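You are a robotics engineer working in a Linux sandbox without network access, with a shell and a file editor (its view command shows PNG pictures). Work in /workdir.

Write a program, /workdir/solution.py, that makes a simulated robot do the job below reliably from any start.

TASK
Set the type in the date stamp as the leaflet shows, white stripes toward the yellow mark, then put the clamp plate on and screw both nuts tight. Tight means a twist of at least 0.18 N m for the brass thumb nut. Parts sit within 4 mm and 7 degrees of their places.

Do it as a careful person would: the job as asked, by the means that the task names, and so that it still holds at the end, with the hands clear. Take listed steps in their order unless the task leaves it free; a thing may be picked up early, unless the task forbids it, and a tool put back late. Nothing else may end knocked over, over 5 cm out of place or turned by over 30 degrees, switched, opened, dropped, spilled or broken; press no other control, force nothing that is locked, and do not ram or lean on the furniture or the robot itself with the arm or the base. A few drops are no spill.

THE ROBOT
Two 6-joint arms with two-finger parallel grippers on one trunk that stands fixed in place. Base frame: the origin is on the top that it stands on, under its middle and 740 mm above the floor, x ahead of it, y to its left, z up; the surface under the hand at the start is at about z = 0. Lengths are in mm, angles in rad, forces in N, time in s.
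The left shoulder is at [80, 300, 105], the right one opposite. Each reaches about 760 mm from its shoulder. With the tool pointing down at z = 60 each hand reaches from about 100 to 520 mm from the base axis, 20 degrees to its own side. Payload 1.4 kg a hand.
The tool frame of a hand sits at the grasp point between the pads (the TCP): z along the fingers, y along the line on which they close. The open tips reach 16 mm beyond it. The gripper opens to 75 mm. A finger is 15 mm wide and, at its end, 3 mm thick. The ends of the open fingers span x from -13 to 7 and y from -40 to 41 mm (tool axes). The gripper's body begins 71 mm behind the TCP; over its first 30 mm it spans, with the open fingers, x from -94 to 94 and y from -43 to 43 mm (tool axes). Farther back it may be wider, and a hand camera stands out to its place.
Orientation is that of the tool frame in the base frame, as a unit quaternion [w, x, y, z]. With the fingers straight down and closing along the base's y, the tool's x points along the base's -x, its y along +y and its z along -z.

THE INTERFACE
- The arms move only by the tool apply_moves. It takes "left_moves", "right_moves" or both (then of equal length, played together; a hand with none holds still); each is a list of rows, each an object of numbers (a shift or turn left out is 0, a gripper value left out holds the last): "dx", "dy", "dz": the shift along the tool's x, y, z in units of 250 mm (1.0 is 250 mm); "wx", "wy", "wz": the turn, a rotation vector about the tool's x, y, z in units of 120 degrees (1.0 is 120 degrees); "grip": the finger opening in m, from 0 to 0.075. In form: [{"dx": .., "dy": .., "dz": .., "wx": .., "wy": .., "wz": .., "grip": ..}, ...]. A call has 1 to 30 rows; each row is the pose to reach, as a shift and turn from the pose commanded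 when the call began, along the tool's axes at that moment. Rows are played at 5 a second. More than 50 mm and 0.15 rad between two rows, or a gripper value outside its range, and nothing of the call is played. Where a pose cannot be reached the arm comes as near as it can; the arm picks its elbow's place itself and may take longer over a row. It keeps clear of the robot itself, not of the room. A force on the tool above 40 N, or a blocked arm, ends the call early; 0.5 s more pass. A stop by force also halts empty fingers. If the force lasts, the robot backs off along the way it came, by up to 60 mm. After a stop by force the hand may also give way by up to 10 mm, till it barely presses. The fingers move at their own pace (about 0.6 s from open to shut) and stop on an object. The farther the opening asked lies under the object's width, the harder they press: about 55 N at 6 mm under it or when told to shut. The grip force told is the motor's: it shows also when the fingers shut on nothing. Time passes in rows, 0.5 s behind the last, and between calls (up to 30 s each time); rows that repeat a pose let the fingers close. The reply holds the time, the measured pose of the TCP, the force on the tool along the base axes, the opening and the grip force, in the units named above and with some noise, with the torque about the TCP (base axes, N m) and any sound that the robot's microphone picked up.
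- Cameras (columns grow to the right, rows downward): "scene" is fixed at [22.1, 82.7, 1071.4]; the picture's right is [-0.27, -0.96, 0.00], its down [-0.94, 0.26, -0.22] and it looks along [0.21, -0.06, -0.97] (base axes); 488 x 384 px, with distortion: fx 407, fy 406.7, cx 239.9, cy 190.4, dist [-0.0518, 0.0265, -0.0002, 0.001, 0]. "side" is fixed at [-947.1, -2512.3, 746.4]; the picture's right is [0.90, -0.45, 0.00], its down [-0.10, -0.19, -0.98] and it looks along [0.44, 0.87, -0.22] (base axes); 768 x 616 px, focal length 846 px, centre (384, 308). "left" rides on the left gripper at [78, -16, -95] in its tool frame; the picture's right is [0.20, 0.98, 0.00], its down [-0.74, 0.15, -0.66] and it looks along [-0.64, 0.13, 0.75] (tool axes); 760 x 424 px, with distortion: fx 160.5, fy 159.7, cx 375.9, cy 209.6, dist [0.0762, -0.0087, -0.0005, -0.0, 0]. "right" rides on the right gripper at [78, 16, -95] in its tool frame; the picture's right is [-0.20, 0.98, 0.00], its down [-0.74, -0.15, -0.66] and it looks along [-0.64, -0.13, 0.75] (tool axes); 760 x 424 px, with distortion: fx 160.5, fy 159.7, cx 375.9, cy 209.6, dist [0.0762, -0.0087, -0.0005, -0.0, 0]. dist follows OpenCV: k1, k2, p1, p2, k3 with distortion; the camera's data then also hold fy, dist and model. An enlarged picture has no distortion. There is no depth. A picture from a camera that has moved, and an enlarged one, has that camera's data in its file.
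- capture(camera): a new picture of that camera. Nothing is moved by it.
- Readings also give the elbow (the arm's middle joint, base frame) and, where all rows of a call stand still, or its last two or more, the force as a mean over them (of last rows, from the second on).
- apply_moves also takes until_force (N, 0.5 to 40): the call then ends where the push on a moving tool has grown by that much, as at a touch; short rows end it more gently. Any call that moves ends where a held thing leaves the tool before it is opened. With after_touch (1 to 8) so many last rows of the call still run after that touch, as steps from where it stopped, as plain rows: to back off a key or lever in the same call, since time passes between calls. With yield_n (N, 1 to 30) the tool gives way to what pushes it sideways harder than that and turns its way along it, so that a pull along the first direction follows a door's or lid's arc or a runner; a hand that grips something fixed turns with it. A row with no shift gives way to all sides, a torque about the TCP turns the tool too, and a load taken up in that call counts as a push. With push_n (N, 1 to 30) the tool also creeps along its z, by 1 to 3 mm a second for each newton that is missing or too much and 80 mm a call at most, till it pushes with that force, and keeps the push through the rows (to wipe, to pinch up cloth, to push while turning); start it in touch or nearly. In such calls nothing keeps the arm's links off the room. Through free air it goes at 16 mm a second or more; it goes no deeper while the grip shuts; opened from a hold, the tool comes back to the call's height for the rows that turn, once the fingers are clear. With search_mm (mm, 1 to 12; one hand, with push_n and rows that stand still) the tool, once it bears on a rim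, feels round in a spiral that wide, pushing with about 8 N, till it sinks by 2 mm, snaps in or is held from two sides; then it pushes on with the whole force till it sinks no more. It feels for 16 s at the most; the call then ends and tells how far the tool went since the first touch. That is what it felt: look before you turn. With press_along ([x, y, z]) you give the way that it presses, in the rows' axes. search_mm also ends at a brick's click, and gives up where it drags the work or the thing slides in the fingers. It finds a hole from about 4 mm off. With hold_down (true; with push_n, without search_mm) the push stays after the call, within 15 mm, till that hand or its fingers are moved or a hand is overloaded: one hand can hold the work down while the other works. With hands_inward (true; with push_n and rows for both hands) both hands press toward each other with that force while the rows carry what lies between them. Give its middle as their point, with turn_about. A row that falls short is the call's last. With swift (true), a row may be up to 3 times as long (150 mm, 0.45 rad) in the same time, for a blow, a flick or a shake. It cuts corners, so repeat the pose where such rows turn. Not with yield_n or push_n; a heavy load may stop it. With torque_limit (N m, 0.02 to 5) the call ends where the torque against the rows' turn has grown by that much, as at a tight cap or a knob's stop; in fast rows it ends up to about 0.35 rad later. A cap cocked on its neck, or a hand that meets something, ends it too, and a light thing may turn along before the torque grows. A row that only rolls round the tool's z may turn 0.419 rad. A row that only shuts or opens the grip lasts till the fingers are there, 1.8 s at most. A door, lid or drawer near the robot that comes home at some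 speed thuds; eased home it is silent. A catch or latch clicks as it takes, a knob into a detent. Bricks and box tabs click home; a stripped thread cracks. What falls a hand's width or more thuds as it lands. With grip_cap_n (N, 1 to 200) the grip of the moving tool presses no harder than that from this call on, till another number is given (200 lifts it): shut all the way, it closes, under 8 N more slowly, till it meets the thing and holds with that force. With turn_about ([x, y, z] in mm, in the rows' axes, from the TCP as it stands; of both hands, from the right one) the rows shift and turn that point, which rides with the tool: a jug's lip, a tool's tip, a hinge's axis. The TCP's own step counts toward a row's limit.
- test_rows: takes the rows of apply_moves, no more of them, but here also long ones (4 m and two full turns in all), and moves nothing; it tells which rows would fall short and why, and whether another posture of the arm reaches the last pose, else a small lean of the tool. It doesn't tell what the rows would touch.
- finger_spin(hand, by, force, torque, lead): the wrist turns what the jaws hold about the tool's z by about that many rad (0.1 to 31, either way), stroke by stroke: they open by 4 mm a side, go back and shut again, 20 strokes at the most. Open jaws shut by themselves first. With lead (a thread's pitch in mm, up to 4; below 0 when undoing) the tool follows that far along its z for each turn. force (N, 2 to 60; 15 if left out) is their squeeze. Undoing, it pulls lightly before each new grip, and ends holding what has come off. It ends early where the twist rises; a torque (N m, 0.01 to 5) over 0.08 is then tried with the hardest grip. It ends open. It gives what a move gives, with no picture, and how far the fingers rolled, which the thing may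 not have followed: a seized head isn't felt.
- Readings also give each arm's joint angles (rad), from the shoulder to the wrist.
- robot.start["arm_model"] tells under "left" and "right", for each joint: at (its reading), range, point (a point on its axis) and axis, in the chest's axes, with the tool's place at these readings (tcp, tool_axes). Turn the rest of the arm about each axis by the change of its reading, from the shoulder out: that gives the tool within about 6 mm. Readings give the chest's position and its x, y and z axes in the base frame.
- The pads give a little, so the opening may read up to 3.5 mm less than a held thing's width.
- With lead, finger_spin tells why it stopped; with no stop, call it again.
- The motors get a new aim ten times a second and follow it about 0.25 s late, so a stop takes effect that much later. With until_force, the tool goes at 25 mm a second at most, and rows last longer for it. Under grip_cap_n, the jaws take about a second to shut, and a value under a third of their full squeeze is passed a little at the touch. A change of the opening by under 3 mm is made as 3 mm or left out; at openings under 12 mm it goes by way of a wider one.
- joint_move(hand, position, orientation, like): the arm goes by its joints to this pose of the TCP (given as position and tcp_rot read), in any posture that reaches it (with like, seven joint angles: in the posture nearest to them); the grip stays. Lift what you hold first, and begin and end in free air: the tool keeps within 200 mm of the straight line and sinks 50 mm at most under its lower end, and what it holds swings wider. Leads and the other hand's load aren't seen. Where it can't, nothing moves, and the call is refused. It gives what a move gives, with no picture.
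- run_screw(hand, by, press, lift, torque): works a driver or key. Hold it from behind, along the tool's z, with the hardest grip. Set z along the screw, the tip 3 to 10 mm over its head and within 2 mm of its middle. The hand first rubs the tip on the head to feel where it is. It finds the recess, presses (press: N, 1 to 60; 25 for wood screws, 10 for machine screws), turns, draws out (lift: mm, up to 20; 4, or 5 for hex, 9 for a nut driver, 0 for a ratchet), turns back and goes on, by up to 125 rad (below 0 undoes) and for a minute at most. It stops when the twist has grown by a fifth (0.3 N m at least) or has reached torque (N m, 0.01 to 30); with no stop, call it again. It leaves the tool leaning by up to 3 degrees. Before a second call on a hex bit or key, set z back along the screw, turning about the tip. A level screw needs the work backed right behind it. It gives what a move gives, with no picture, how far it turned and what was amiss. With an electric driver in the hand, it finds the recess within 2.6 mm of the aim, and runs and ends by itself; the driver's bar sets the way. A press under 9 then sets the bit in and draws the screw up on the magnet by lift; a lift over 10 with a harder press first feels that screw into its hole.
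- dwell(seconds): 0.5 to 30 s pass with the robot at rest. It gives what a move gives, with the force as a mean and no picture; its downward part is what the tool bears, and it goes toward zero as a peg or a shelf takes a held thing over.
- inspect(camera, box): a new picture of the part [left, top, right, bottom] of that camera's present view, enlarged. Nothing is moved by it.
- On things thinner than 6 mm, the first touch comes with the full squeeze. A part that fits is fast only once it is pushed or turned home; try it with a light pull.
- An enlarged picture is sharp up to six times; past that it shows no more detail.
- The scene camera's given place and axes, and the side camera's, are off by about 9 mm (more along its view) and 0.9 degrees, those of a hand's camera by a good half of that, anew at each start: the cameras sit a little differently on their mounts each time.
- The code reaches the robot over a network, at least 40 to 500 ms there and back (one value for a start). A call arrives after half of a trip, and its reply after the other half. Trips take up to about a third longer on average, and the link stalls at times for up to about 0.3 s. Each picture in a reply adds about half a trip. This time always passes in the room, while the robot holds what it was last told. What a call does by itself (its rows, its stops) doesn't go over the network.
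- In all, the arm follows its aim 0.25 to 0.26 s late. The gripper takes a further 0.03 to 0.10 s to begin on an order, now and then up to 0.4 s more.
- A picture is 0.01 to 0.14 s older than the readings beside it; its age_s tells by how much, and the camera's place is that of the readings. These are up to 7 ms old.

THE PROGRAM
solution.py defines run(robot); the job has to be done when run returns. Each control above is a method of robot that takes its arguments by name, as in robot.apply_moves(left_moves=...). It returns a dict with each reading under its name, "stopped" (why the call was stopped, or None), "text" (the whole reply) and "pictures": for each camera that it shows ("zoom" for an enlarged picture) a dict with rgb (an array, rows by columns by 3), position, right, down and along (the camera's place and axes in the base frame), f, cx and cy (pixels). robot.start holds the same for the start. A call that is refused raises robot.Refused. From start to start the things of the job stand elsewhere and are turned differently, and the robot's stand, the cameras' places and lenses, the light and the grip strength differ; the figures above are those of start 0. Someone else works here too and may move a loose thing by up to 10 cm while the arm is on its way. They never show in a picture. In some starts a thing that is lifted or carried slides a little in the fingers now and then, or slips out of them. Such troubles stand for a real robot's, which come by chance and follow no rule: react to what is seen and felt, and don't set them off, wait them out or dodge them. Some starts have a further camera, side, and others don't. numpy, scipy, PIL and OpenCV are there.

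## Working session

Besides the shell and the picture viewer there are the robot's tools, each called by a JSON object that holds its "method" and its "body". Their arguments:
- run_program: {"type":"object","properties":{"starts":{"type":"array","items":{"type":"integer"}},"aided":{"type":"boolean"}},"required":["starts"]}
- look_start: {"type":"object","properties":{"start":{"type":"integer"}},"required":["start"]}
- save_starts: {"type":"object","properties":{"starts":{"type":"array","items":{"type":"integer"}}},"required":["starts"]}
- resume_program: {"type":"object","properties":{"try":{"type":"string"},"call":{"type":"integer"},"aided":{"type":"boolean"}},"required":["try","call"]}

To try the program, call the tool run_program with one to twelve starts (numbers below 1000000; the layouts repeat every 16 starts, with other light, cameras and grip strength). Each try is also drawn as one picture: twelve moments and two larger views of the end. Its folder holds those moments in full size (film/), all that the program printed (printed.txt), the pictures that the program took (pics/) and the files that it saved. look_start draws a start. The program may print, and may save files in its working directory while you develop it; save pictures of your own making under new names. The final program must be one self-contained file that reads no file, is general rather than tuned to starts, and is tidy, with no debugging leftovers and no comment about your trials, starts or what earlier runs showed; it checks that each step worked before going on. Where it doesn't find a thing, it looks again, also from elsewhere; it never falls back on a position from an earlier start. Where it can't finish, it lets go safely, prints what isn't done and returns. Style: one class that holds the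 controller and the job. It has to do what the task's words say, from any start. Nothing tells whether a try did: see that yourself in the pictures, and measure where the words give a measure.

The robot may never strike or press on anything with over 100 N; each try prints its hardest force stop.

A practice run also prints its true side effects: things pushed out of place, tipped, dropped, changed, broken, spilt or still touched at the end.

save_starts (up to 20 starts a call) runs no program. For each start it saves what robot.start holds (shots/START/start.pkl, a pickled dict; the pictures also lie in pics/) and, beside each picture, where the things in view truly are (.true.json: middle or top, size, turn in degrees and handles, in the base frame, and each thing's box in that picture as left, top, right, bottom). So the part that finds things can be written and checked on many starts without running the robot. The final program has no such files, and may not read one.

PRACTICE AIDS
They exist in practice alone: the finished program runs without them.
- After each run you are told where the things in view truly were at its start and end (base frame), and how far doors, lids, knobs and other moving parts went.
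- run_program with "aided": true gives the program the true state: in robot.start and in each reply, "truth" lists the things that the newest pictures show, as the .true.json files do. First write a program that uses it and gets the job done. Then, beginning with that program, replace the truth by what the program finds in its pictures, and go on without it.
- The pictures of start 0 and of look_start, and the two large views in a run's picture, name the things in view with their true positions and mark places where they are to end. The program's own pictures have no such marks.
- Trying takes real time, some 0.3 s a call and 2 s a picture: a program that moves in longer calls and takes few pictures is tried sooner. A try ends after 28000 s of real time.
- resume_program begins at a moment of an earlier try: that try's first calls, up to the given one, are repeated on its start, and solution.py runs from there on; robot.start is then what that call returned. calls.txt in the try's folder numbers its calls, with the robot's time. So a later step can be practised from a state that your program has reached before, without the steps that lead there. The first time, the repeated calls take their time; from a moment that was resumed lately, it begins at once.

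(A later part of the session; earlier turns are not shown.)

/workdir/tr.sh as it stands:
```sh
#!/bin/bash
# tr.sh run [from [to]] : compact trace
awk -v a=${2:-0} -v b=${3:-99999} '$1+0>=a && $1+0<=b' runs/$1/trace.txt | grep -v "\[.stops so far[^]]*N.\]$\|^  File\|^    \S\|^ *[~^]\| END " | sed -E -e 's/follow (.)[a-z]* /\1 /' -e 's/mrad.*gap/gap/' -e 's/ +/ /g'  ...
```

{"method": "run_program", "body": {"starts": [172,173,174,175,176,177,178,179,180,181,182,183]}}

```text
start 172: the program ran to its end; ended at 1625 s after 1176 calls; force stops 0; side effects: none; picture: runs/061_start172/film.png
truly, at the start (base frame, mm): type holder middle [116.0, -144.0, 24.0], turned 172.0 degrees; red word block middle [150.0, -6.0, 17.0], turned 123.0 degrees; red day block middle [168.0, -221.0, 17.0], turned 119.0 degrees; red month block middle [135.0, 120.0, 17.0], turned 163.0 degrees; red year block middle [235.0, -321.0, 17.0], turned -62.0 degrees; blue word block middle [345.0, -209.0, 17.0], turned -148.0 degrees; blue day block middle [316.0, 261.0, 17.0], turned -150.0 degrees; blue month block middle [203.0, 108.0, 17.0], turned 71.0 degrees; blue year block middle [228.0, 457.0, 17.0], turned -54.0 degrees; clamp plate middle [281.0, 87.0, 4.0], turned 82.0 degrees; brass thumb nut middle [390.0, 326.0, 7.0], turned -111.0 degrees; brass thumb nut middle [284.0, -128.0, 7.0], turned 15.0 degrees; date stamp leaflet middle [529.0, 50.0, 133.0], turned -90.0 degrees
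truly, at the end (base frame, mm): 
Trouble: the left arm stopped short.
Trouble: the right arm stopped short.
Trouble: the nut 2 has been moved.
Trouble: the right arm stopped short.
Trouble: the right arm stopped short.
Giving up: the nut 2 isn't in its place.
Not done: nut 2.
sim 1625 s, wall 2660 s, 1176 calls

start 173: the program ran to its end; ended at 820 s after 560 calls; force stops 0; side effects: none; picture: runs/061_start173/film.png
truly, at the start (base frame, mm): type holder middle [258.0, 166.0, 24.0], turned -135.0 degrees; red word block middle [451.0, 472.0, 17.0], turned -43.0 degrees; red day block middle [448.0, 143.0, 17.0], turned 43.0 degrees; red month block middle [198.0, 364.0, 17.0], turned -168.0 degrees; red year block middle [141.0, 59.0, 17.0], turned 164.0 degrees; blue word block middle [162.0, -107.0, 17.0], turned 89.0 degrees; blue day block middle [348.0, 366.0, 17.0], turned 101.0 degrees; blue month block middle [287.0, -17.0, 17.0], turned -113.0 degrees; blue year block middle [392.0, 292.0, 17.0], turned 133.0 degrees; clamp plate middle [301.0, 94.0, 4.0], turned -133.0 degrees; brass thumb nut middle [430.0, 196.0, 7.0], turned -24.0 degrees; brass thumb nut middle [36.0, 88.0, 7.0], turned 59.0 degrees; date stamp leaflet middle [480.0, -56.0, 133.0], turned -135.0 degrees
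truly, at the end (base frame, mm): type holder middle [258.0, 166.0, 24.0], turned -135.0 degrees; red word block middle [238.0, 126.0, 37.0], turned -135.0 degrees; red day block middle [261.0, 149.0, 37.0], turned -135.0 degrees; red month block middle [278.0, 166.0, 37.0], turned -135.0 degrees; red year block middle [301.0, 188.0, 37.0], turned -135.0 degrees; blue word block middle [217.0, 148.0, 37.0], turned -135.0 degrees; blue day block middle [241.0, 171.0, 37.0], turned -135.0 degrees; blue month block middle [258.0, 187.0, 37.0], turned -135.0 degrees; blue year block middle [280.0, 210.0, 37.0], turned -135.0 degrees; clamp plate middle [257.0, 166.0, 34.0], turned 45.0 degrees; brass thumb nut middle [331.0, 240.0, 45.0], turned -37.0 degrees; brass thumb nut middle [184.0, 93.0, 45.0], turned 92.0 degrees; date stamp leaflet middle [480.0, -56.0, 133.0], turned -135.0 degrees
Trouble: the red month block isn't where it was.
The type is set and both nuts are tight.
sim 819 s, wall 1597 s, 560 calls

start 174: the program ran to its end; ended at 817 s after 597 calls; force stops 0; side effects: none; picture: runs/061_start174/film.png
truly, at the start (base frame, mm): type holder middle [329.0, 166.0, 24.0], turned -135.0 degrees; red word block middle [474.0, 499.0, 17.0], turned -97.0 degrees; red day block middle [169.0, 245.0, 17.0], turned -35.0 degrees; red month block middle [438.0, 341.0, 17.0], turned -10.0 degrees; red year block middle [115.0, 121.0, 17.0], turned 54.0 degrees; blue word block middle [239.0, -74.0, 17.0], turned -125.0 degrees; blue day block middle [655.0, 198.0, 17.0], turned 113.0 degrees; blue month block middle [264.0, -224.0, 17.0], turned -110.0 degrees; blue year block middle [270.0, 394.0, 17.0], turned -39.0 degrees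; clamp plate middle [372.0, 88.0, 4.0], turned -137.0 degrees; brass thumb nut middle [604.0, 442.0, 7.0], turned -95.0 degrees; brass thumb nut middle [313.0, 274.0, 7.0], turned 135.0 degrees; date stamp leaflet middle [486.0, -55.0, 133.0], turned -127.0 degrees
truly, at the end (base frame, mm): type holder middle [330.0, 165.0, 24.0], turned -135.0 degrees; red word block middle [312.0, 126.0, 37.0], turned -135.0 degrees; red day block middle [335.0, 149.0, 37.0], turned -135.0 degrees; red month block middle [351.0, 166.0, 37.0], turned -135.0 degrees; red year block middle [374.0, 188.0, 37.0], turned -135.0 degrees; blue word block middle [291.0, 146.0, 37.0], turned -134.0 degrees; blue day block middle [314.0, 170.0, 37.0], turned -134.0 degrees; blue month block middle [330.0, 187.0, 37.0], turned -134.0 degrees; blue year block middle [353.0, 210.0, 37.0], turned -134.0 degrees; clamp plate middle [329.0, 165.0, 34.0], turned 46.0 degrees; brass thumb nut middle [257.0, 91.0, 45.0], turned -178.0 degrees; brass thumb nut middle [403.0, 239.0, 45.0], turned -159.0 degrees; date stamp leaflet middle [486.0, -55.0, 133.0], turned -127.0 degrees
The type is set and both nuts are tight.
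sim 817 s, wall 1685 s, 597 calls

start 175: the program ran to its end; ended at 846 s after 550 calls; force stops 0; side effects: none; picture: runs/061_start175/film.png
truly, at the start (base frame, mm): type holder middle [294.0, 296.0, 24.0], turned -65.0 degrees; red word block middle [483.0, 168.0, 17.0], turned 37.0 degrees; red day block middle [111.0, -100.0, 17.0], turned -27.0 degrees; red month block middle [414.0, 351.0, 17.0], turned 51.0 degrees; red year block middle [89.0, 140.0, 17.0], turned 142.0 degrees; blue word block middle [268.0, 83.0, 17.0], turned 135.0 degrees; blue day block middle [460.0, 314.0, 17.0], turned -85.0 degrees; blue month block middle [217.0, 222.0, 17.0], turned 76.0 degrees; blue year block middle [676.0, 283.0, 17.0], turned 94.0 degrees; clamp plate middle [329.0, 24.0, 4.0], turned -127.0 degrees; brass thumb nut middle [508.0, 235.0, 7.0], turned -58.0 degrees; brass thumb nut middle [201.0, 55.0, 7.0], turned -67.0 degrees; date stamp leaflet middle [480.0, -57.0, 133.0], turned -136.0 degrees
truly, at the end (base frame, mm): type holder middle [294.0, 297.0, 24.0], turned -65.0 degrees; red word block middle [324.0, 266.0, 37.0], turned -65.0 degrees; red day block middle [310.0, 295.0, 37.0], turned -65.0 degrees; red month block middle [300.0, 316.0, 37.0], turned -65.0 degrees; red year block middle [287.0, 345.0, 37.0], turned -65.0 degrees; blue word block middle [298.0, 252.0, 37.0], turned -65.0 degrees; blue day block middle [284.0, 282.0, 37.0], turned -65.0 degrees; blue month block middle [274.0, 303.0, 37.0], turned -65.0 degrees; blue year block middle [260.0, 332.0, 37.0], turned -65.0 degrees; clamp plate middle [294.0, 295.0, 34.0], turned 115.0 degrees; brass thumb nut middle [338.0, 202.0,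 45.0], turned 121.0 degrees; brass thumb nut middle [249.0, 391.0, 45.0], turned -167.0 degrees; date stamp leaflet middle [480.0, -57.0, 133.0], turned -136.0 degrees
The type is set and both nuts are tight.
sim 846 s, wall 1677 s, 550 calls

start 176: the program ran to its end; ended at 1040 s after 904 calls; force stops 0; side effects: none; picture: runs/061_start176/film.png
truly, at the start (base frame, mm): type holder middle [228.0, -118.0, 24.0], turned 6.0 degrees; red word block middle [346.0, 195.0, 17.0], turned -168.0 degrees; red day block middle [154.0, -296.0, 17.0], turned -116.0 degrees; red month block middle [467.0, 222.0, 17.0], turned -11.0 degrees; red year block middle [442.0, -394.0, 17.0], turned 132.0 degrees; blue word block middle [388.0, -358.0, 17.0], turned 81.0 degrees; blue day block middle [137.0, -32.0, 17.0], turned 34.0 degrees; blue month block middle [208.0, -363.0, 17.0], turned -119.0 degrees; blue year block middle [339.0, 28.0, 17.0], turned -135.0 degrees; clamp plate middle [427.0, -133.0, 4.0], turned -85.0 degrees; brass thumb nut middle [239.0, -22.0, 7.0], turned 37.0 degrees; brass thumb nut middle [299.0, -377.0, 7.0], turned 62.0 degrees; date stamp leaflet middle [603.0, -245.0, 133.0], turned -89.0 degrees
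truly, at the end (base frame, mm): type holder middle [289.0, -300.0, 24.0], turned 63.0 degrees; red word block middle [294.0, -255.0, 37.0], turned 64.0 degrees; red day block middle [280.0, -284.0, 37.0], turned 63.0 degrees; red month block middle [269.0, -306.0, 37.0], turned 64.0 degrees; red year block middle [254.0, -334.0, 37.0], turned 64.0 degrees; blue word block middle [322.0, -269.0, 37.0], turned 63.0 degrees; blue day block middle [307.0, -298.0, 37.0], turned 63.0 degrees; blue month block middle [296.0, -319.0, 37.0], turned 63.0 degrees; blue year block middle [282.0, -348.0, 37.0], turned 63.0 degrees; clamp plate middle [290.0, -299.0, 34.0], turned 63.0 degrees; brass thumb nut middle [239.0, -22.0, 7.0], turned 37.0 degrees; brass thumb nut middle [242.0, -393.0, 50.0], turned -131.0 degrees; date stamp leaflet middle [654.0, -253.0, 133.0], turned -90.0 degrees
Trouble: the red day block has been moved.
Trouble: the blue day block wasn't gripped as planned.
Trouble: the blue month block wasn't gripped as planned.
Trouble: the blue month block wasn't gripped as planned.
Trouble: the blue month block doesn't go into its slot.
Trouble: the blue word block wasn't gripped as planned.
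Trouble: the clamp plate doesn't go down over the type and the studs.
Trouble: the clamp plate doesn't go down over the type and the studs.
Trouble: the clamp plate doesn't go down over the type and the studs.
Trouble: the clamp plate isn't in the fingers as it should be.
Trouble: the stud isn't where it should be.
Trouble: the stud isn't where it should be.
Trouble: the stud isn't where it should be.
Trouble: nut 1 isn't seen on its stud.
Trouble: nut 1 isn't seen on its stud.
Trouble: nut 1 isn't seen on its stud.
Trouble: the holder isn't where it was.
Trouble: the holder isn't where it was.
  return _methods._mean(a, axis=axis, dtype=dtype,
  ret = um.true_divide(
Giving up: not found: holder.
Not done: nut 1, nut 2.
sim 1040 s, wall 2176 s, 904 calls

start 177: the program ran to its end; ended at 761 s after 561 calls; force stops 0; side effects: none; picture: runs/061_start177/film.png
truly, at the start (base frame, mm): type holder middle [214.0, -59.0, 24.0], turned -4.0 degrees; red word block middle [299.0, -159.0, 17.0], turned -122.0 degrees; red day block middle [301.0, -211.0, 17.0], turned -173.0 degrees; red month block middle [359.0, 27.0, 17.0], turned -131.0 degrees; red year block middle [393.0, -255.0, 17.0], turned -23.0 degrees; blue word block middle [424.0, -343.0, 17.0], turned -167.0 degrees; blue day block middle [206.0, 204.0, 17.0], turned -26.0 degrees; blue month block middle [306.0, -273.0, 17.0], turned -3.0 degrees; blue year block middle [152.0, 58.0, 17.0], turned -90.0 degrees; clamp plate middle [452.0, 30.0, 4.0], turned -103.0 degrees; brass thumb nut middle [351.0, 209.0, 7.0], turned 105.0 degrees; brass thumb nut middle [352.0, -181.0, 7.0], turned -179.0 degrees; date stamp leaflet middle [629.0, -50.0, 133.0], turned -90.0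 degrees
truly, at the end (base frame, mm): type holder middle [214.0, -60.0, 24.0], turned -4.0 degrees; red word block middle [257.0, -48.0, 37.0], turned -4.0 degrees; red day block middle [224.0, -46.0, 37.0], turned -4.0 degrees; red month block middle [201.0, -44.0, 37.0], turned -4.0 degrees; red year block middle [168.0, -42.0, 37.0], turned -4.0 degrees; blue word block middle [253.0, -77.0, 37.0], turned -4.0 degrees; blue day block middle [221.0, -75.0, 37.0], turned -4.0 degrees; blue month block middle [198.0, -74.0, 37.0], turned -4.0 degrees; blue year block middle [166.0, -71.0, 37.0], turned -4.0 degrees; clamp plate middle [215.0, -60.0, 34.0], turned 176.0 degrees; brass thumb nut middle [111.0, -53.0, 45.0], turned 25.0 degrees; brass thumb nut middle [318.0, -67.0, 45.0], turned -170.0 degrees; date stamp leaflet middle [629.0, -50.0, 133.0], turned -90.0 degrees
Trouble: the nut 2 isn't where it was.
The type is set and both nuts are tight.
sim 761 s, wall 1521 s, 561 calls

start 178: the program ran to its end; ended at 845 s after 558 calls; force stops 0; side effects: none; picture: runs/061_start178/film.png
truly, at the start (base frame, mm): type holder middle [317.0, 164.0, 24.0], turned -137.0 degrees; red word block middle [428.0, 401.0, 17.0], turned -67.0 degrees; red day block middle [276.0, -31.0, 17.0], turned 98.0 degrees; red month block middle [245.0, 226.0, 17.0], turned 117.0 degrees; red year block middle [78.0, -110.0, 17.0], turned 161.0 degrees; blue word block middle [157.0, 34.0, 17.0], turned -109.0 degrees; blue day block middle [675.0, 311.0, 17.0], turned -40.0 degrees; blue month block middle [242.0, -106.0, 17.0], turned -16.0 degrees; blue year block middle [549.0, 342.0, 17.0], turned -140.0 degrees; clamp plate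 middle [405.0, 80.0, 4.0], turned 65.0 degrees; brass thumb nut middle [482.0, 258.0, 7.0], turned 69.0 degrees; brass thumb nut middle [86.0, -37.0, 7.0], turned 28.0 degrees; date stamp leaflet middle [528.0, -63.0, 133.0], turned -133.0 degrees
truly, at the end (base frame, mm): type holder middle [316.0, 164.0, 24.0], turned -137.0 degrees; red word block middle [295.0, 124.0, 37.0], turned -137.0 degrees; red day block middle [319.0, 147.0, 37.0], turned -137.0 degrees; red month block middle [336.0, 163.0, 37.0], turned -137.0 degrees; red year block middle [360.0, 184.0, 37.0], turned -137.0 degrees; blue word block middle [276.0, 148.0, 37.0], turned -137.0 degrees; blue day block middle [300.0, 170.0, 37.0], turned -137.0 degrees; blue month block middle [317.0, 186.0, 37.0], turned -137.0 degrees; blue year block middle [341.0, 208.0, 37.0], turned -137.0 degrees; clamp plate middle [315.0, 164.0, 34.0], turned 43.0 degrees; brass thumb nut middle [392.0, 235.0, 45.0], turned -112.0 degrees; brass thumb nut middle [240.0, 93.0, 45.0], turned 58.0 degrees; date stamp leaflet middle [528.0, -63.0, 133.0], turned -133.0 degrees
Trouble: the red month block isn't where it was.
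Trouble: the blue day block isn't in the fingers as it should be.
The type is set and both nuts are tight.
sim 845 s, wall 1606 s, 558 calls

start 179: the program ran to its end; ended at 1161 s after 670 calls; force stops 0; side effects: none; picture: runs/061_start179/film.png
truly, at the start (base frame, mm): type holder middle [297.0, 127.0, 24.0], turned 99.0 degrees; red word block middle [583.0, -64.0, 17.0], turned -137.0 degrees; red day block middle [127.0, 75.0, 17.0], turned -154.0 degrees; red month block middle [505.0, -55.0, 17.0], turned -148.0 degrees; red year block middle [486.0, -5.0, 17.0], turned 143.0 degrees; blue word block middle [468.0, 103.0, 17.0], turned 99.0 degrees; blue day block middle [331.0, -36.0, 17.0], turned 157.0 degrees; blue month block middle [33.0, 81.0, 17.0], turned 108.0 degrees; blue year block middle [676.0, 32.0, 17.0], turned 144.0 degrees; clamp plate middle [345.0, -118.0, 4.0], turned 175.0 degrees; brass thumb nut middle [524.0, -174.0, 7.0], turned -98.0 degrees; brass thumb nut middle [-7.0, -152.0, 7.0], turned -97.0 degrees; date stamp leaflet middle [374.0, -349.0, 133.0], turned -179.0 degrees
truly, at the end (base frame, mm): type holder middle [298.0, 126.0, 24.0], turned 99.0 degrees; red word block middle [276.0, 165.0, 37.0], turned 99.0 degrees; red day block middle [281.0, 133.0, 37.0], turned 99.0 degrees; red month block middle [285.0, 109.0, 37.0], turned 99.0 degrees; red year block middle [290.0, 78.0, 37.0], turned 99.0 degrees; blue word block middle [306.0, 169.0, 37.0], turned 99.0 degrees; blue day block middle [311.0, 136.0, 37.0], turned 99.0 degrees; blue month block middle [314.0, 113.0, 37.0], turned 99.0 degrees; blue year block middle [319.0, 82.0, 37.0], turned 99.0 degrees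; clamp plate middle [297.0, 126.0, 34.0], turned 99.0 degrees; brass thumb nut middle [314.0, 24.0, 45.0], turned -98.0 degrees; brass thumb nut middle [281.0, 229.0, 45.0], turned -31.0 degrees; date stamp leaflet middle [374.0, -349.0, 133.0], turned -179.0 degrees
Trouble: the red month block wasn't gripped as planned.
Trouble: the blue month block isn't where it was.
Trouble: there is no room to take the nut 1.
The type is set and both nuts are tight.
sim 1161 s, wall 2056 s, 670 calls

start 180: the program ran to its end; ended at 782 s after 543 calls; force stops 0; side effects: none; picture: runs/061_start180/film.png
truly, at the start (base frame, mm): type holder middle [300.0, 200.0, 24.0], turned -141.0 degrees; red word block middle [495.0, 552.0, 17.0], turned 70.0 degrees; red day block middle [80.0, 54.0, 17.0], turned -46.0 degrees; red month block middle [543.0, 298.0, 17.0], turned -178.0 degrees; red year block middle [213.0, -67.0, 17.0], turned 87.0 degrees; blue word block middle [263.0, -110.0, 17.0], turned 85.0 degrees; blue day block middle [484.0, 333.0, 17.0], turned -57.0 degrees; blue month block middle [69.0, -141.0, 17.0], turned 86.0 degrees; blue year block middle [474.0, 488.0, 17.0], turned 127.0 degrees; clamp plate middle [412.0, 177.0, 4.0], turned -139.0 degrees; brass thumb nut middle [420.0, 434.0, 7.0], turned 153.0 degrees; brass thumb nut middle [239.0, 300.0, 7.0], turned 22.0 degrees; date stamp leaflet middle [546.0, 69.0, 133.0], turned -134.0 degrees
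truly, at the end (base frame, mm): type holder middle [300.0, 200.0, 24.0], turned -141.0 degrees; red word block middle [278.0, 163.0, 37.0], turned -141.0 degrees; red day block middle [303.0, 184.0, 37.0], turned -141.0 degrees; red month block middle [322.0, 198.0, 37.0], turned -141.0 degrees; red year block middle [346.0, 219.0, 37.0], turned -141.0 degrees; blue word block middle [258.0, 186.0, 37.0], turned -141.0 degrees; blue day block middle [284.0, 206.0, 37.0], turned -141.0 degrees; blue month block middle [302.0, 220.0, 37.0], turned -141.0 degrees; blue year block middle [327.0, 241.0, 37.0], turned -141.0 degrees; clamp plate middle [301.0, 201.0, 34.0], turned -141.0 degrees; brass thumb nut middle [220.0, 134.0, 45.0], turned 76.0 degrees; brass thumb nut middle [381.0, 266.0, 45.0], turned 50.0 degrees; date stamp leaflet middle [546.0, 69.0, 133.0], turned -134.0 degrees
The type is set and both nuts are tight.
sim 782 s, wall 1536 s, 543 calls

start 181: the program ran to its end; ended at 1084 s after 629 calls; force stops 0; side effects: none; picture: runs/061_start181/film.png
truly, at the start (base frame, mm): type holder middle [145.0, 49.0, 24.0], turned 69.0 degrees; red word block middle [302.0, 163.0, 17.0], turned -30.0 degrees; red day block middle [393.0, -324.0, 17.0], turned 100.0 degrees; red month block middle [425.0, 335.0, 17.0], turned 104.0 degrees; red year block middle [491.0, -83.0, 17.0], turned -75.0 degrees; blue word block middle [486.0, -335.0, 17.0], turned 98.0 degrees; blue day block middle [542.0, 203.0, 17.0], turned -84.0 degrees; blue month block middle [226.0, -338.0, 17.0], turned 18.0 degrees; blue year block middle [467.0, 41.0, 17.0], turned -121.0 degrees; clamp plate middle [387.0, -96.0, 4.0], turned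 -84.0 degrees; brass thumb nut middle [259.0, -53.0, 7.0], turned 19.0 degrees; brass thumb nut middle [148.0, -290.0, 7.0], turned -140.0 degrees; date stamp leaflet middle [629.0, -50.0, 133.0], turned -90.0 degrees
truly, at the end (base frame, mm): type holder middle [145.0, 50.0, 24.0], turned 69.0 degrees; red word block middle [145.0, 94.0, 37.0], turned 69.0 degrees; red day block middle [133.0, 63.0, 37.0], turned 69.0 degrees; red month block middle [125.0, 41.0, 37.0], turned 69.0 degrees; red year block middle [114.0, 11.0, 37.0], turned 69.0 degrees; blue word block middle [172.0, 82.0, 37.0], turned 69.0 degrees; blue day block middle [162.0, 52.0, 37.0], turned 69.0 degrees; blue month block middle [153.0, 30.0, 37.0], turned 70.0 degrees; blue year block middle [142.0, 0.0, 37.0], turned 70.0 degrees; clamp plate middle [144.0, 49.0, 34.0], turned -110.0 degrees; brass thumb nut middle [181.0, 147.0, 45.0], turned -140.0 degrees; brass thumb nut middle [108.0, -48.0, 45.0], turned -132.0 degrees; date stamp leaflet middle [629.0, -50.0, 133.0], turned -90.0 degrees
Trouble: the blue month block isn't where it was.
The type is set and both nuts are tight.
sim 1084 s, wall 1888 s, 629 calls

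start 182: the program ran to its end; ended at 874 s after 599 calls; force stops 0; side effects: none; picture: runs/061_start182/film.png
truly, at the start (base frame, mm): type holder middle [248.0, 78.0, 24.0], turned -135.0 degrees; red word block middle [310.0, 304.0, 17.0], turned 148.0 degrees; red day block middle [123.0, -77.0, 17.0], turned -58.0 degrees; red month block middle [505.0, 307.0, 17.0], turned -94.0 degrees; red year block middle [279.0, -194.0, 17.0], turned -2.0 degrees; blue word block middle [128.0, 206.0, 17.0], turned 62.0 degrees; blue day block middle [217.0, 162.0, 17.0], turned -175.0 degrees; blue month block middle [294.0, -53.0, 17.0], turned 17.0 degrees; blue year block middle [533.0, 264.0, 17.0], turned -99.0 degrees; clamp plate middle [390.0, 77.0, 4.0], turned -146.0 degrees; brass thumb nut middle [424.0, 445.0, 7.0], turned 110.0 degrees; brass thumb nut middle [101.0, -114.0, 7.0], turned 137.0 degrees; date stamp leaflet middle [499.0, -59.0, 133.0], turned -135.0 degrees
truly, at the end (base frame, mm): type holder middle [248.0, 78.0, 24.0], turned -135.0 degrees; red word block middle [230.0, 38.0, 37.0], turned -135.0 degrees; red day block middle [253.0, 61.0, 37.0], turned -135.0 degrees; red month block middle [269.0, 78.0, 37.0], turned -135.0 degrees; red year block middle [292.0, 101.0, 37.0], turned -135.0 degrees; blue word block middle [209.0, 59.0, 37.0], turned -135.0 degrees; blue day block middle [232.0, 83.0, 37.0], turned -135.0 degrees; blue month block middle [248.0, 99.0, 37.0], turned -135.0 degrees; blue year block middle [271.0, 122.0, 37.0], turned -135.0 degrees; clamp plate middle [248.0, 77.0, 34.0], turned 45.0 degrees; brass thumb nut middle [321.0, 152.0, 45.0], turned 44.0 degrees; brass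 thumb nut middle [175.0, 4.0, 45.0], turned -100.0 degrees; date stamp leaflet middle [499.0, -59.0, 133.0], turned -135.0 degrees
The type is set and both nuts are tight.
sim 874 s, wall 1700 s, 599 calls

start 183: the program ran to its end; ended at 1107 s after 717 calls; force stops 0; side effects: none; picture: runs/061_start183/film.png
truly, at the start (base frame, mm): type holder middle [383.0, -32.0, 24.0], turned -178.0 degrees; red word block middle [651.0, -168.0, 17.0], turned 151.0 degrees; red day block middle [194.0, -153.0, 17.0], turned -83.0 degrees; red month block middle [497.0, 130.0, 17.0], turned 163.0 degrees; red year block middle [91.0, 24.0, 17.0], turned 91.0 degrees; blue word block middle [304.0, -192.0, 17.0], turned -168.0 degrees; blue day block middle [317.0, 137.0, 17.0], turned 40.0 degrees; blue month block middle [-11.0, -107.0, 17.0], turned -124.0 degrees; blue year block middle [634.0, 89.0, 17.0], turned -45.0 degrees; clamp plate middle [414.0, -128.0, 4.0], turned -179.0 degrees; brass thumb nut middle [722.0, -10.0, 7.0], turned -40.0 degrees; brass thumb nut middle [206.0, -30.0, 7.0], turned 167.0 degrees; date stamp leaflet middle [382.0, -342.0, 133.0], turned -177.0 degrees
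truly, at the end (base frame, mm): type holder middle [383.0, -32.0, 24.0], turned -178.0 degrees; red word block middle [343.0, -49.0, 37.0], turned -177.0 degrees; red day block middle [375.0, -47.0, 37.0], turned -177.0 degrees; red month block middle [399.0, -47.0, 37.0], turned -177.0 degrees; red year block middle [431.0, -46.0, 37.0], turned -177.0 degrees; blue word block middle [341.0, -19.0, 37.0], turned -177.0 degrees; blue day block middle [374.0, -18.0, 37.0], turned -178.0 degrees; blue month block middle [398.0, -17.0, 37.0], turned -177.0 degrees; blue year block middle [430.0, -16.0, 37.0], turned -177.0 degrees; clamp plate middle [383.0, -32.0, 34.0], turned -177.0 degrees; brass thumb nut middle [279.0, -37.0, 45.0], turned 133.0 degrees; brass thumb nut middle [487.0, -28.0, 45.0], turned 113.0 degrees; date stamp leaflet middle [382.0, -342.0, 133.0], turned -177.0 degrees
Trouble: the red year block isn't where it was.
The type is set and both nuts are tight.
sim 1107 s, wall 2013 s, 717 calls
```

```bash
cd /workdir; W=170 ./tr.sh 061_start176 | grep -E "PRINT|INSTALL|REPLY|REFUSED|holder (left|right|scene) (True|False)" | cut -c1-170 | awk '/holder (left|right|scene) True/{c++; if(c%3) next} {print}' | head -120
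```

```text
 70 p56 48.2 INSTALL red day call 70 offsets [array([ 2.2, -1. , 1. , 4.2, 0.7, -0.2]), array([ 0.4, -3.7, 0.8, 1.1, -0.5, -0.5])]
 72 p57 51.2 PRINT Trouble: the red day has been moved.
 129 p69 131.0 holder right True [ 232.3 -109.1 0.3 -0.3 0. 7.3]
 130 p70 131.0 INSTALL red month call 130 offsets [array([ 3.5, -0.6, 0.7, 4.1, 0.6, 0.1]), array([ 2.2, -0.7, -0.7, -0.4, -0.3, 0. ])]
 159 p78 161.6 holder left True [ 230.7 -108.8 0.3 -0.3 0.1 8. ]
 160 p79 161.6 INSTALL red year call 160 offsets [array([ 2.7, -0.5, 0.9, 3.8, 1.1, -1.1]), array([ 2.5, -0.7, -0.8, -0.3, -0.3, -0.2])]
 205 p90 219.8 holder left True [ 229.9 -108.7 0.3 -0.3 0.1 7.8]
 206 p91 219.8 INSTALL red word call 206 offsets [array([ 2.6, -0.4, 0.8, 3.8, 1.2, -1.1]), array([ 2.6, -0.8, -0.7, -0.2, -0.3, -0.1])]
 232 p98 255.6 holder left True [ 229.4 -108.1 0.3 -0.3 0.1 7.8]
 233 p99 255.6 INSTALL blue day call 233 offsets [array([ 2.5, -0.3, 0.7, 3.8, 1.2, -1.2]), array([ 2.7, -0.8, -0.7, -0.2, -0.3, -0.1])]
 244 p101 272.1 PRINT Trouble: the blue day wasn't gripped as planned.
 274 p108 306.7 holder left True [ 229.8 -108.4 0.4 -0.3 0.1 8. ]
 275 p109 306.7 INSTALL blue month call 275 offsets [array([ 2.5, -0.2, 0.7, 3.8, 1.2, -1.2]), array([ 2.7, -0.5, -0.9, -0.1, -0.4, -0.1])]
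 287 p111 325.4 PRINT Trouble: the blue month wasn't gripped as planned.
 299 p113 337.2 PRINT Trouble: the blue month wasn't gripped as planned.
 337 p119 388.2 PRINT Trouble: the blue month doesn't go into its slot.
 360 p124 414.5 holder right True [ 228.7 -109.2 0.4 -0.3 0.2 8. ]
 374 p128 426.6 INSTALL blue year call 374 offsets [array([ 2.4, -0.2, 0.6, 3.8, 1.2, -1.3]), array([ 2.8, -0.6, -1. , -0.1, -0.1, -0.1])]
 389 p132 448.8 holder left True [ 228.5 -109.2 0.4 -0.3 0.2 7.9]
 403 p136 460.4 INSTALL blue word call 403 offsets [array([ 2.5, -0.1, 0.5, 3.9, 1.2, -1.3]), array([ 2.8, -0.6, -1. , -0.1, -0.1, -0.1])]
 414 p138 477.9 PRINT Trouble: the blue word wasn't gripped as planned.
 429 p142 493.9 holder right True [ 229.4 -109.7 0.4 -0.2 0.2 8. ]
 446 p147 510.6 holder left True [ 229.5 -109.9 0.4 -0.3 0.2 8.1]
 452 p151 514.7 holder left False [ 229.3 -110.1 0.4 -0.3 0.2 8.2]
 452 p151 514.7 INSTALL clamp plate call 452 offsets [array([ 2.5, -0.1, 0.5, 3.9, 1.2, -1.3]), array([ 2.7, -0.5, -1. , -0.2, -0.2, -0.2])]
 489 p157 578.9 PRINT Trouble: the clamp plate doesn't go down over the type and the studs.
 492 p158 581.5 holder right True [ 229.9 -110.4 0.4 -0.3 0.2 8.2]
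 512 p160 626.3 PRINT Trouble: the clamp plate doesn't go down over the type and the studs.
 535 p163 672.6 PRINT Trouble: the clamp plate doesn't go down over the type and the studs.
 559 p169 706.5 PRINT Trouble: the clamp plate isn't in the fingers as it should be.
 562 p170 713.7 holder left True [ 229.7 -109.9 0.5 -0.3 0.2 8.2]
 587 p173 745.9 INSTALL nut 1 call 587 offsets [array([ 2.5, 0. , 0.4, 3.9, 1.2, -1.3]), array([ 2.6, -0.5, -1. , -0.2, -0.1, -0.4])]
 608 p179 770.1 PRINT Trouble: the stud isn't where it should be.
 610 p180 772.1 holder right True [ 229.6 -109.8 0.5 -0.3 0.2 8. ]
 612 p182 772.1 PRINT Trouble: the stud isn't where it should be.
 616 p185 774.1 PRINT Trouble: the stud isn't where it should be.
 644 p190 822.0 holder right True [ 226.6 -112.5 0.5 -0.3 0.2 8.1]
 649 p193 831.0 PRINT Trouble: nut 1 isn't seen on its stud.
 652 p195 832.8 PRINT Trouble: nut 1 isn't seen on its stud.
 654 p196 834.4 holder right True [ 227.4 -112.4 0.5 -0.3 0.2 8.2]
 655 p197 834.4 PRINT Trouble: nut 1 isn't seen on its stud.
 680 p209 863.1 holder right False [ 227.4 -112.6 0.5 -0.3 0.2 8.2]
 681 p210 863.1 holder right False [ 227.4 -112.6 0.5 -0.3 0.2 8.2]
 683 p211 864.5 holder right False [ 227.4 -112.6 0.5 -0.3 0.2 8.2]
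 684 p212 864.5 holder right False [ 227.4 -112.6 0.5 -0.3 0.2 8.2]
 684 p212 864.5 PRINT Trouble: the holder isn't where it was.
 689 p215 868.5 holder right False [ 216.1 -110.1 0.5 -0.3 0.2 8.2]
 690 p216 868.5 holder right False [ 216.1 -110.1 0.5 -0.3 0.2 8.2]
 692 p217 869.9 holder right False [ 216.1 -110.1 0.5 -0.3 0.2 8.2]
 693 p218 869.9 holder right False [ 216.1 -110.1 0.5 -0.3 0.2 8.2]
 693 p218 869.9 PRINT Trouble: the holder isn't where it was.
 695 p219 871.4 holder scene False [ 216.1 -110.1 0.5 -0.3 0.2 8.2]
 700 p221 880.2 holder scene False [ 216.1 -110.1 0.5 -0.3 0.2 8.2]
 704 p223 885.0 holder scene False [ 216.1 -110.1 0.5 -0.3 0.2 8.2]
 706 p225 885.0 holder left False [ 216.1 -110.1 0.5 -0.3 0.2 8.2]
 708 p227 885.0 holder right False [ 216.1 -110.1 0.5 -0.3 0.2 8.2]
 716 p233 895.0 holder scene False [ 216.1 -110.1 0.5 -0.3 0.2 8.2]
 718 p235 895.0 holder left False [ 216.1 -110.1 0.5 -0.3 0.2 8.2]
 720 p237 895.0 holder right False [ 216.1 -110.1 0.5 -0.3 0.2 8.2]
 725 p240 900.3 holder scene False [ 216.1 -110.1 0.5 -0.3 0.2 8.2]
 727 p242 900.3 holder left False [ 216.1 -110.1 0.5 -0.3 0.2 8.2]
 730 p245 900.3 holder right False [ 216.1 -110.1 0.5 -0.3 0.2 8.2]
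 737 p251 905.8 holder right False [ 216.1 -110.1 0.5 -0.3 0.2 8.2]
 742 p255 909.8 holder left False [ 216.1 -110.1 0.5 -0.3 0.2 8.2]
 746 p257 916.8 holder right False [ 216.1 -110.1 0.5 -0.3 0.2 8.2]
 750 p259 921.6 holder scene False [ 216.1 -110.1 0.5 -0.3 0.2 8.2]
 752 p261 921.6 holder left False [ 216.1 -110.1 0.5 -0.3 0.2 8.2]
 754 p263 921.6 holder right False [ 216.1 -110.1 0.5 -0.3 0.2 8.2]
 760 p268 928.0 holder right False [ 216.1 -110.1 0.5 -0.3 0.2 8.2]
 764 p271 932.0 holder left False [ 216.1 -110.1 0.5 -0.3 0.2 8.2]
 767 p273 934.7 holder right False [ 216.1 -110.1 0.5 -0.3 0.2 8.2]
 775 p279 941.5 holder scene False [ 216.1 -110.1 0.5 -0.3 0.2 8.2]
 777 p281 941.5 holder left False [ 216.1 -110.1 0.5 -0.3 0.2 8.2]
 779 p283 941.5 holder right False [ 216.1 -110.1 0.5 -0.3 0.2 8.2]
 788 p289 949.4 holder right False [ 216.1 -110.1 0.5 -0.3 0.2 8.2]
 791 p291 952.0 holder left False [ 216.1 -110.1 0.5 -0.3 0.2 8.2]
 795 p293 955.8 holder right False [ 216.1 -110.1 0.5 -0.3 0.2 8.2]
 800 p296 960.2 holder scene False [ 216.1 -110.1 0.5 -0.3 0.2 8.2]
 802 p298 960.2 holder left False [ 216.1 -110.1 0.5 -0.3 0.2 8.2]
 805 p301 960.2 holder right False [ 216.1 -110.1 0.5 -0.3 0.2 8.2]
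 813 p307 967.3 holder right False [ 216.1 -110.1 0.5 -0.3 0.2 8.2]
 817 p310 970.5 holder left False [ 216.1 -110.1 0.5 -0.3 0.2 8.2]
 820 p312 973.8 holder right False [ 216.1 -110.1 0.5 -0.3 0.2 8.2]
 828 p318 980.1 holder scene False [ 216.1 -110.1 0.5 -0.3 0.2 8.2]
 830 p320 980.1 holder left False [ 216.1 -110.1 0.5 -0.3 0.2 8.2]
 833 p323 980.1 holder right False [ 216.1 -110.1 0.5 -0.3 0.2 8.2]
 838 p327 987.8 holder right False [ 216.1 -110.1 0.5 -0.3 0.2 8.2]
 841 p329 990.6 holder left False [ 216.1 -110.1 0.5 -0.3 0.2 8.2]
 843 p330 993.7 REPLY apply_moves ['stopped in row 5 (right hand): the held thing left the tool; the commanded pose is now the measured one']
 845 p331 994.6 holder right False [ 216.1 -110.1 0.5 -0.3 0.2 8.2]
 854 p338 1002.2 holder scene False [ 216.1 -110.1 0.5 -0.3 0.2 8.2]
 860 p344 1002.2 holder left False [ 216.1 -110.1 0.5 -0.3 0.2 8.2]
 864 p348 1002.2 holder right False [ 216.1 -110. 0.5 -0.2 0.2 8.2]
 871 p354 1010.4 holder right False [ 216.1 -110. 0.5 -0.2 0.2 8.2]
 874 p356 1014.8 holder left False [ 216.1 -110. 0.5 -0.2 0.2 8.2]
 877 p358 1016.9 holder right False [ 216.1 -110. 0.5 -0.2 0.2 8.2]
 881 p360 1021.9 holder scene False [ 216.1 -110. 0.5 -0.2 0.2 8.2]
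 883 p362 1021.9 holder left False [ 216.1 -110. 0.5 -0.2 0.2 8.2]
 885 p364 1021.9 holder right False [ 216.1 -110. 0.5 -0.2 0.2 8.2]
 892 p370 1028.7 holder right False [ 216.1 -110. 0.5 -0.2 0.2 8.2]
 897 p374 1032.6 holder left False [ 216.1 -110. 0.5 -0.2 0.2 8.2]
 900 p376 1035.3 holder right False [ 216.1 -110. 0.5 -0.2 0.2 8.2]
 902 p378 1035.3 PRINT Giving up: not found: holder.
 904 p378 1040.4 PRINT Not done: nut 1, nut 2.
```

View /workdir/runs/061_start176/film.png

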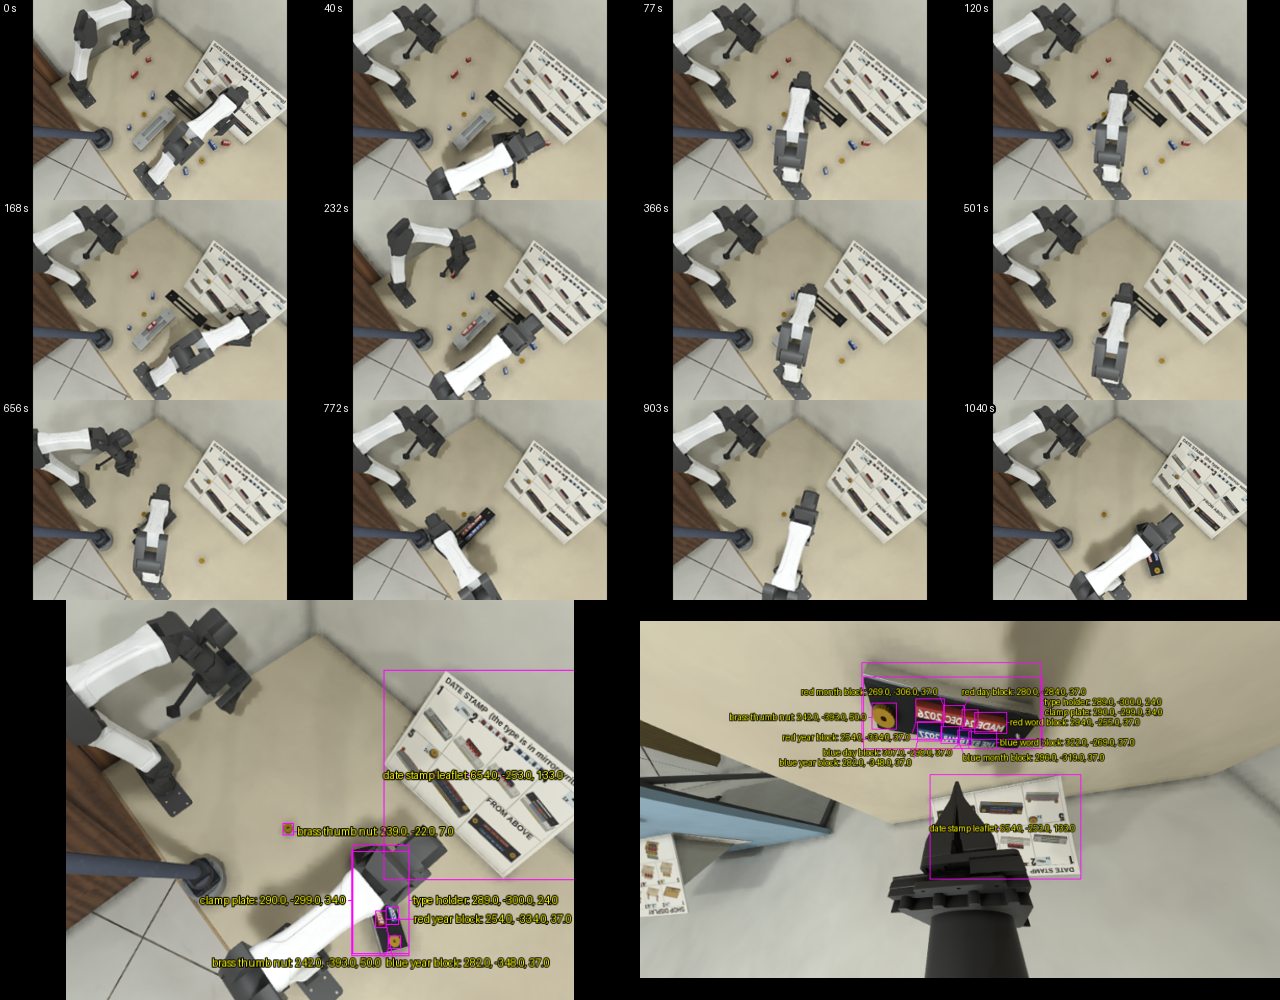

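```bash
cd /workdir; W=150 ./tr.sh 061_start176 30 76 | grep -E "fingertips|register|visit|PRINT|look|INSTALL|plan" | head -60; W=150 ./tr.sh 061_start176 233 246
```

```text
 41 p33 22.5 > visit 75
 43 p34 27.7 fit fingertips left sup 0.97 share 1.00 surp 2.3 [-5.5 -0.5 2.5 -0. 0.1 0.1]
 44 p35 27.7 register left [array([ 0.9, 0.5, -0.2, 2.3, 0.8, 0.5])] [ 5. -1.8 -6.5]
 45 p36 27.7 look left blue year True [ 333.1 21. 0.1 -0.1 0.3 -136. ] facing 2.0
 46 p37 27.7 look left blue day True [124. -34.3 -0.1 0.2 0.1 33.4] facing 1.0
 47 p38 27.7 look left nut 2 True [226.4 -26.2 0. 0. 0. 0. ] facing 0
 48 p39 27.7 look left holder True [ 214.8 -121.8 0. -0.1 -0. 4.7] facing 1.0
 48 p39 27.7 > visit 20
 50 p40 31.3 fit fingertips left sup 0.87 share 1.00 surp 0.3 [ 0.1 0. 0. -0.1 -0.1 -0.1]
 51 p41 31.3 register left [array([ 0.6, 0.3, 0.1, 3.5, 0.6, -0.5])] [ 5.7 -1.8 -5.9]
 52 p42 31.3 look left blue year True [ 326.1 25.4 -0.1 -0.2 0.1 -135.8] facing 4.0
 53 p43 31.3 look left blue day True [123.4 -32.7 -0.1 0.1 0.1 33.6] facing 2.0
 54 p44 31.3 look left holder True [ 212.3 -118.3 0.1 -0.2 0.1 5. ] facing 2.0
 55 p45 31.3 look left clamp plate True [ 410.8 -135.4 0.2 0. -0.2 -85.9] facing 0
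 56 p45 36.4 > visit 75
 58 p46 39.7 fit fingertips right sup 0.94 share 1.00 surp 6.9 [-7.3 -0.4 8.7 0.1 0.2 -0.2]
 59 p47 39.7 register right [array([-0.7, -1.6, 0.2, 1.6, -0.6, -2.5])] [ 7.8 0.1 -8.4]
 60 p48 39.7 look right blue word True [ 381.8 -352.2 -0.1 -0.1 -0.1 81.4] facing 1.0
 61 p49 39.7 look right red year True [ 437.7 -387.2 -0.2 -0.1 -0.1 132.9] facing 1.0
 62 p50 39.7 look right blue day True [128.9 -26.9 -0.1 0.1 0.1 34.6] facing 4.0
 63 p51 39.7 look right holder True [ 221.3 -112.3 0.2 -0.2 0. 6.2] facing 4.0
 63 p51 39.7 > visit 20
 65 p52 45.1 fit fingertips right sup 0.96 share 1.00 surp 0.7 [ 0.2 0.1 0. 0.2 -0. 0.2]
 66 p53 45.1 register right [array([-0.1, -3.9, 1.1, 1. , -0.2, -1. ])] [ 7.6 -0.3 -8.8]
 67 p54 45.1 look right blue month True [ 205.7 -355.9 -0.1 0.2 -0.1 -118.1] facing 2.0
 68 p55 45.1 look right blue word True [ 386.5 -349.6 -0.2 -0.1 -0.2 81.6] facing 2.0
 69 p56 45.1 look right nut 1 True [ 296.3 -369.9 0.2 0.1 -0.1 -0. ] facing 0
 70 p56 48.2 INSTALL red day call 70 offsets [array([ 2.2, -1. , 1. , 4.2, 0.7, -0.2]), array([ 0.4, -3.7, 0.8, 1.1, -0.5, -0.5])]
 70 p56 48.2 plan red day ('right', array([ 2.1, 4.9, 28.9, 87.8, -132.5, 18.7]), 19)
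 72 p57 51.2 look right red day True [ 155.8 -290.9 0.2 -0. -0. -115.1] facing 0
 72 p57 51.2 PRINT Trouble: the red day has been moved.
 74 p57 53.9 > visit
 76 p58 57.1 look right red day True [ 156.5 -290.3 0.1 0. -0. -114.8] facing 1.0
 76 p58 57.1 plan red day ('right', array([ 1.1, 5.2, 28.9, 101.3, -123.9, 21.5]), 19)
 233 p99 255.6 fit red word left sup 0.89 share 0.29 surp 0.7 [ 0.5 -0.3 -0. 0.2 0.1 -0.6]
 233 p99 255.6 look left red word True [41.9 14.8 19.9 0.2 0.2 -0.6] facing 2.0
 233 p99 255.6 miss red word [ 0.42 -0.18 -0.06 0.22 0.16 -0.56]
 233 p99 255.6 INSTALL blue day call 233 offsets [array([ 2.5, -0.3, 0.7, 3.8, 1.2, -1.2]), array([ 2.7, -0.8, -0.7, -0.2, -0.3, -0.1])]
 233 p99 255.6 plan blue day ('right', array([ -5. , 0. , 31.5, -0. , 180. , -0. ]), 14)
 233 p99 255.6 > pick blue day
 233 p99 255.6 > park left
 235 p99 262.4 l [273. 298.6 182.2] err [-0.8 -1.4 2.6] gap 23.0 F [2.2, -0.8, 3.9] M -0.06
 236 p99 265.1 r [131.2 -28.7 74. ] err [-0.4 0.3 0.6] gap 30.1 F [-1.6, -3.3, -1.8] M 0.02
 237 p100 265.1 fit blue day right sup 0.97 share 1.00 surp 1.2 [-0.7 0.3 1.1 0.7 0. -1.6]
 237 p100 265.1 fit blue day right sup 0.58 share 1.00 surp 2.0 [-0.6 -5.2 3.9 0. 2.8 -0.6]
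 237 p100 265.1 fit blue day right sup 0.58 share 1.00 surp 2.0 [ 0.6 5.2 3.9 -0. -2.8 -0.6]
 237 p100 265.1 identify blue [138. -26. 12.] blue day [135.8 -26.2 -0.1 0.2 0.1 36.3] 4.0
 237 p100 265.1 look right blue day True [135.8 -26.2 -0.1 0.2 0.1 36.3] facing 4.0
 238 p100 266.6 r [130.6 -29.1 58.9] err [-1.2 0.3 0.5] gap 30.1 F [1.9, 2.6, 1.1] M 0.06
 239 p101 266.6 fit blue day right sup 0.92 share 1.00 surp 0.7 [-0. 0.1 0. 0.5 -0. -1.4]
 239 p101 266.6 fit blue day right sup 0.50 share 1.00 surp 0.5 [ 0. -0.1 0.2 0.1 -2.7 -0.3]
 239 p101 266.6 fit blue day right sup 0.50 share 1.00 surp 0.5 [-0. 0.1 0.2 -0.1 2.7 -0.3]
 239 p101 266.6 identify blue [139. -25. 12.] blue day [135.8 -26.3 -0.1 0.2 0.1 36.3] 4.0
 239 p101 266.6 look right blue day True [135.8 -26.3 -0.1 0.2 0.1 36.3] facing 4.0
 240 p101 267.8 settle right [-2. -1. 1.5] [ 0.1 -0. 0. ] lag [-3. 12. 7. 1. -5. -9.]
 241 p101 268.9 r [131.6 -29.8 39.2] err [-0.3 -0.4 -1.2] gap 30.1 F [-0.3, 1.4, 2.3] M -0.05
 242 p101 269.9 r [131.2 -29.5 30.4] err [-0.6 -0.2 -1. ] gap 30.1 F [-0.1, 0.8, 1.3] M 0.0
 242 p101 269.9 settle right [-0.6 -0.2 -1. ] [-0.1 -0.1 -0.1] lag [ 4. -8. -6. 4. -7. 7.]
 243 p101 271.0 grip right 0 16.6
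 244 p101 272.1 grip right 30 29.8
 244 p101 272.1 PRINT Trouble: the blue day wasn't gripped as planned.
 244 p101 272.1 > recover left
 244 p101 272.1 > recover right
 245 p101 273.1 grip right 35.8 35.7
 246 p101 275.0 r [131.6 -30.3 89.1] err [ 0.2 -0.1 -0.9] gap 35.7 F [-0.8, 0.2, -3.0] M 0.0
 246 p101 275.0 plan blue day ('left', array([ 5. , -0. , 31.5, 180. , -0. , -0. ]), 14)
 246 p101 275.0 > pick blue day
 246 p101 275.0 > park right
```

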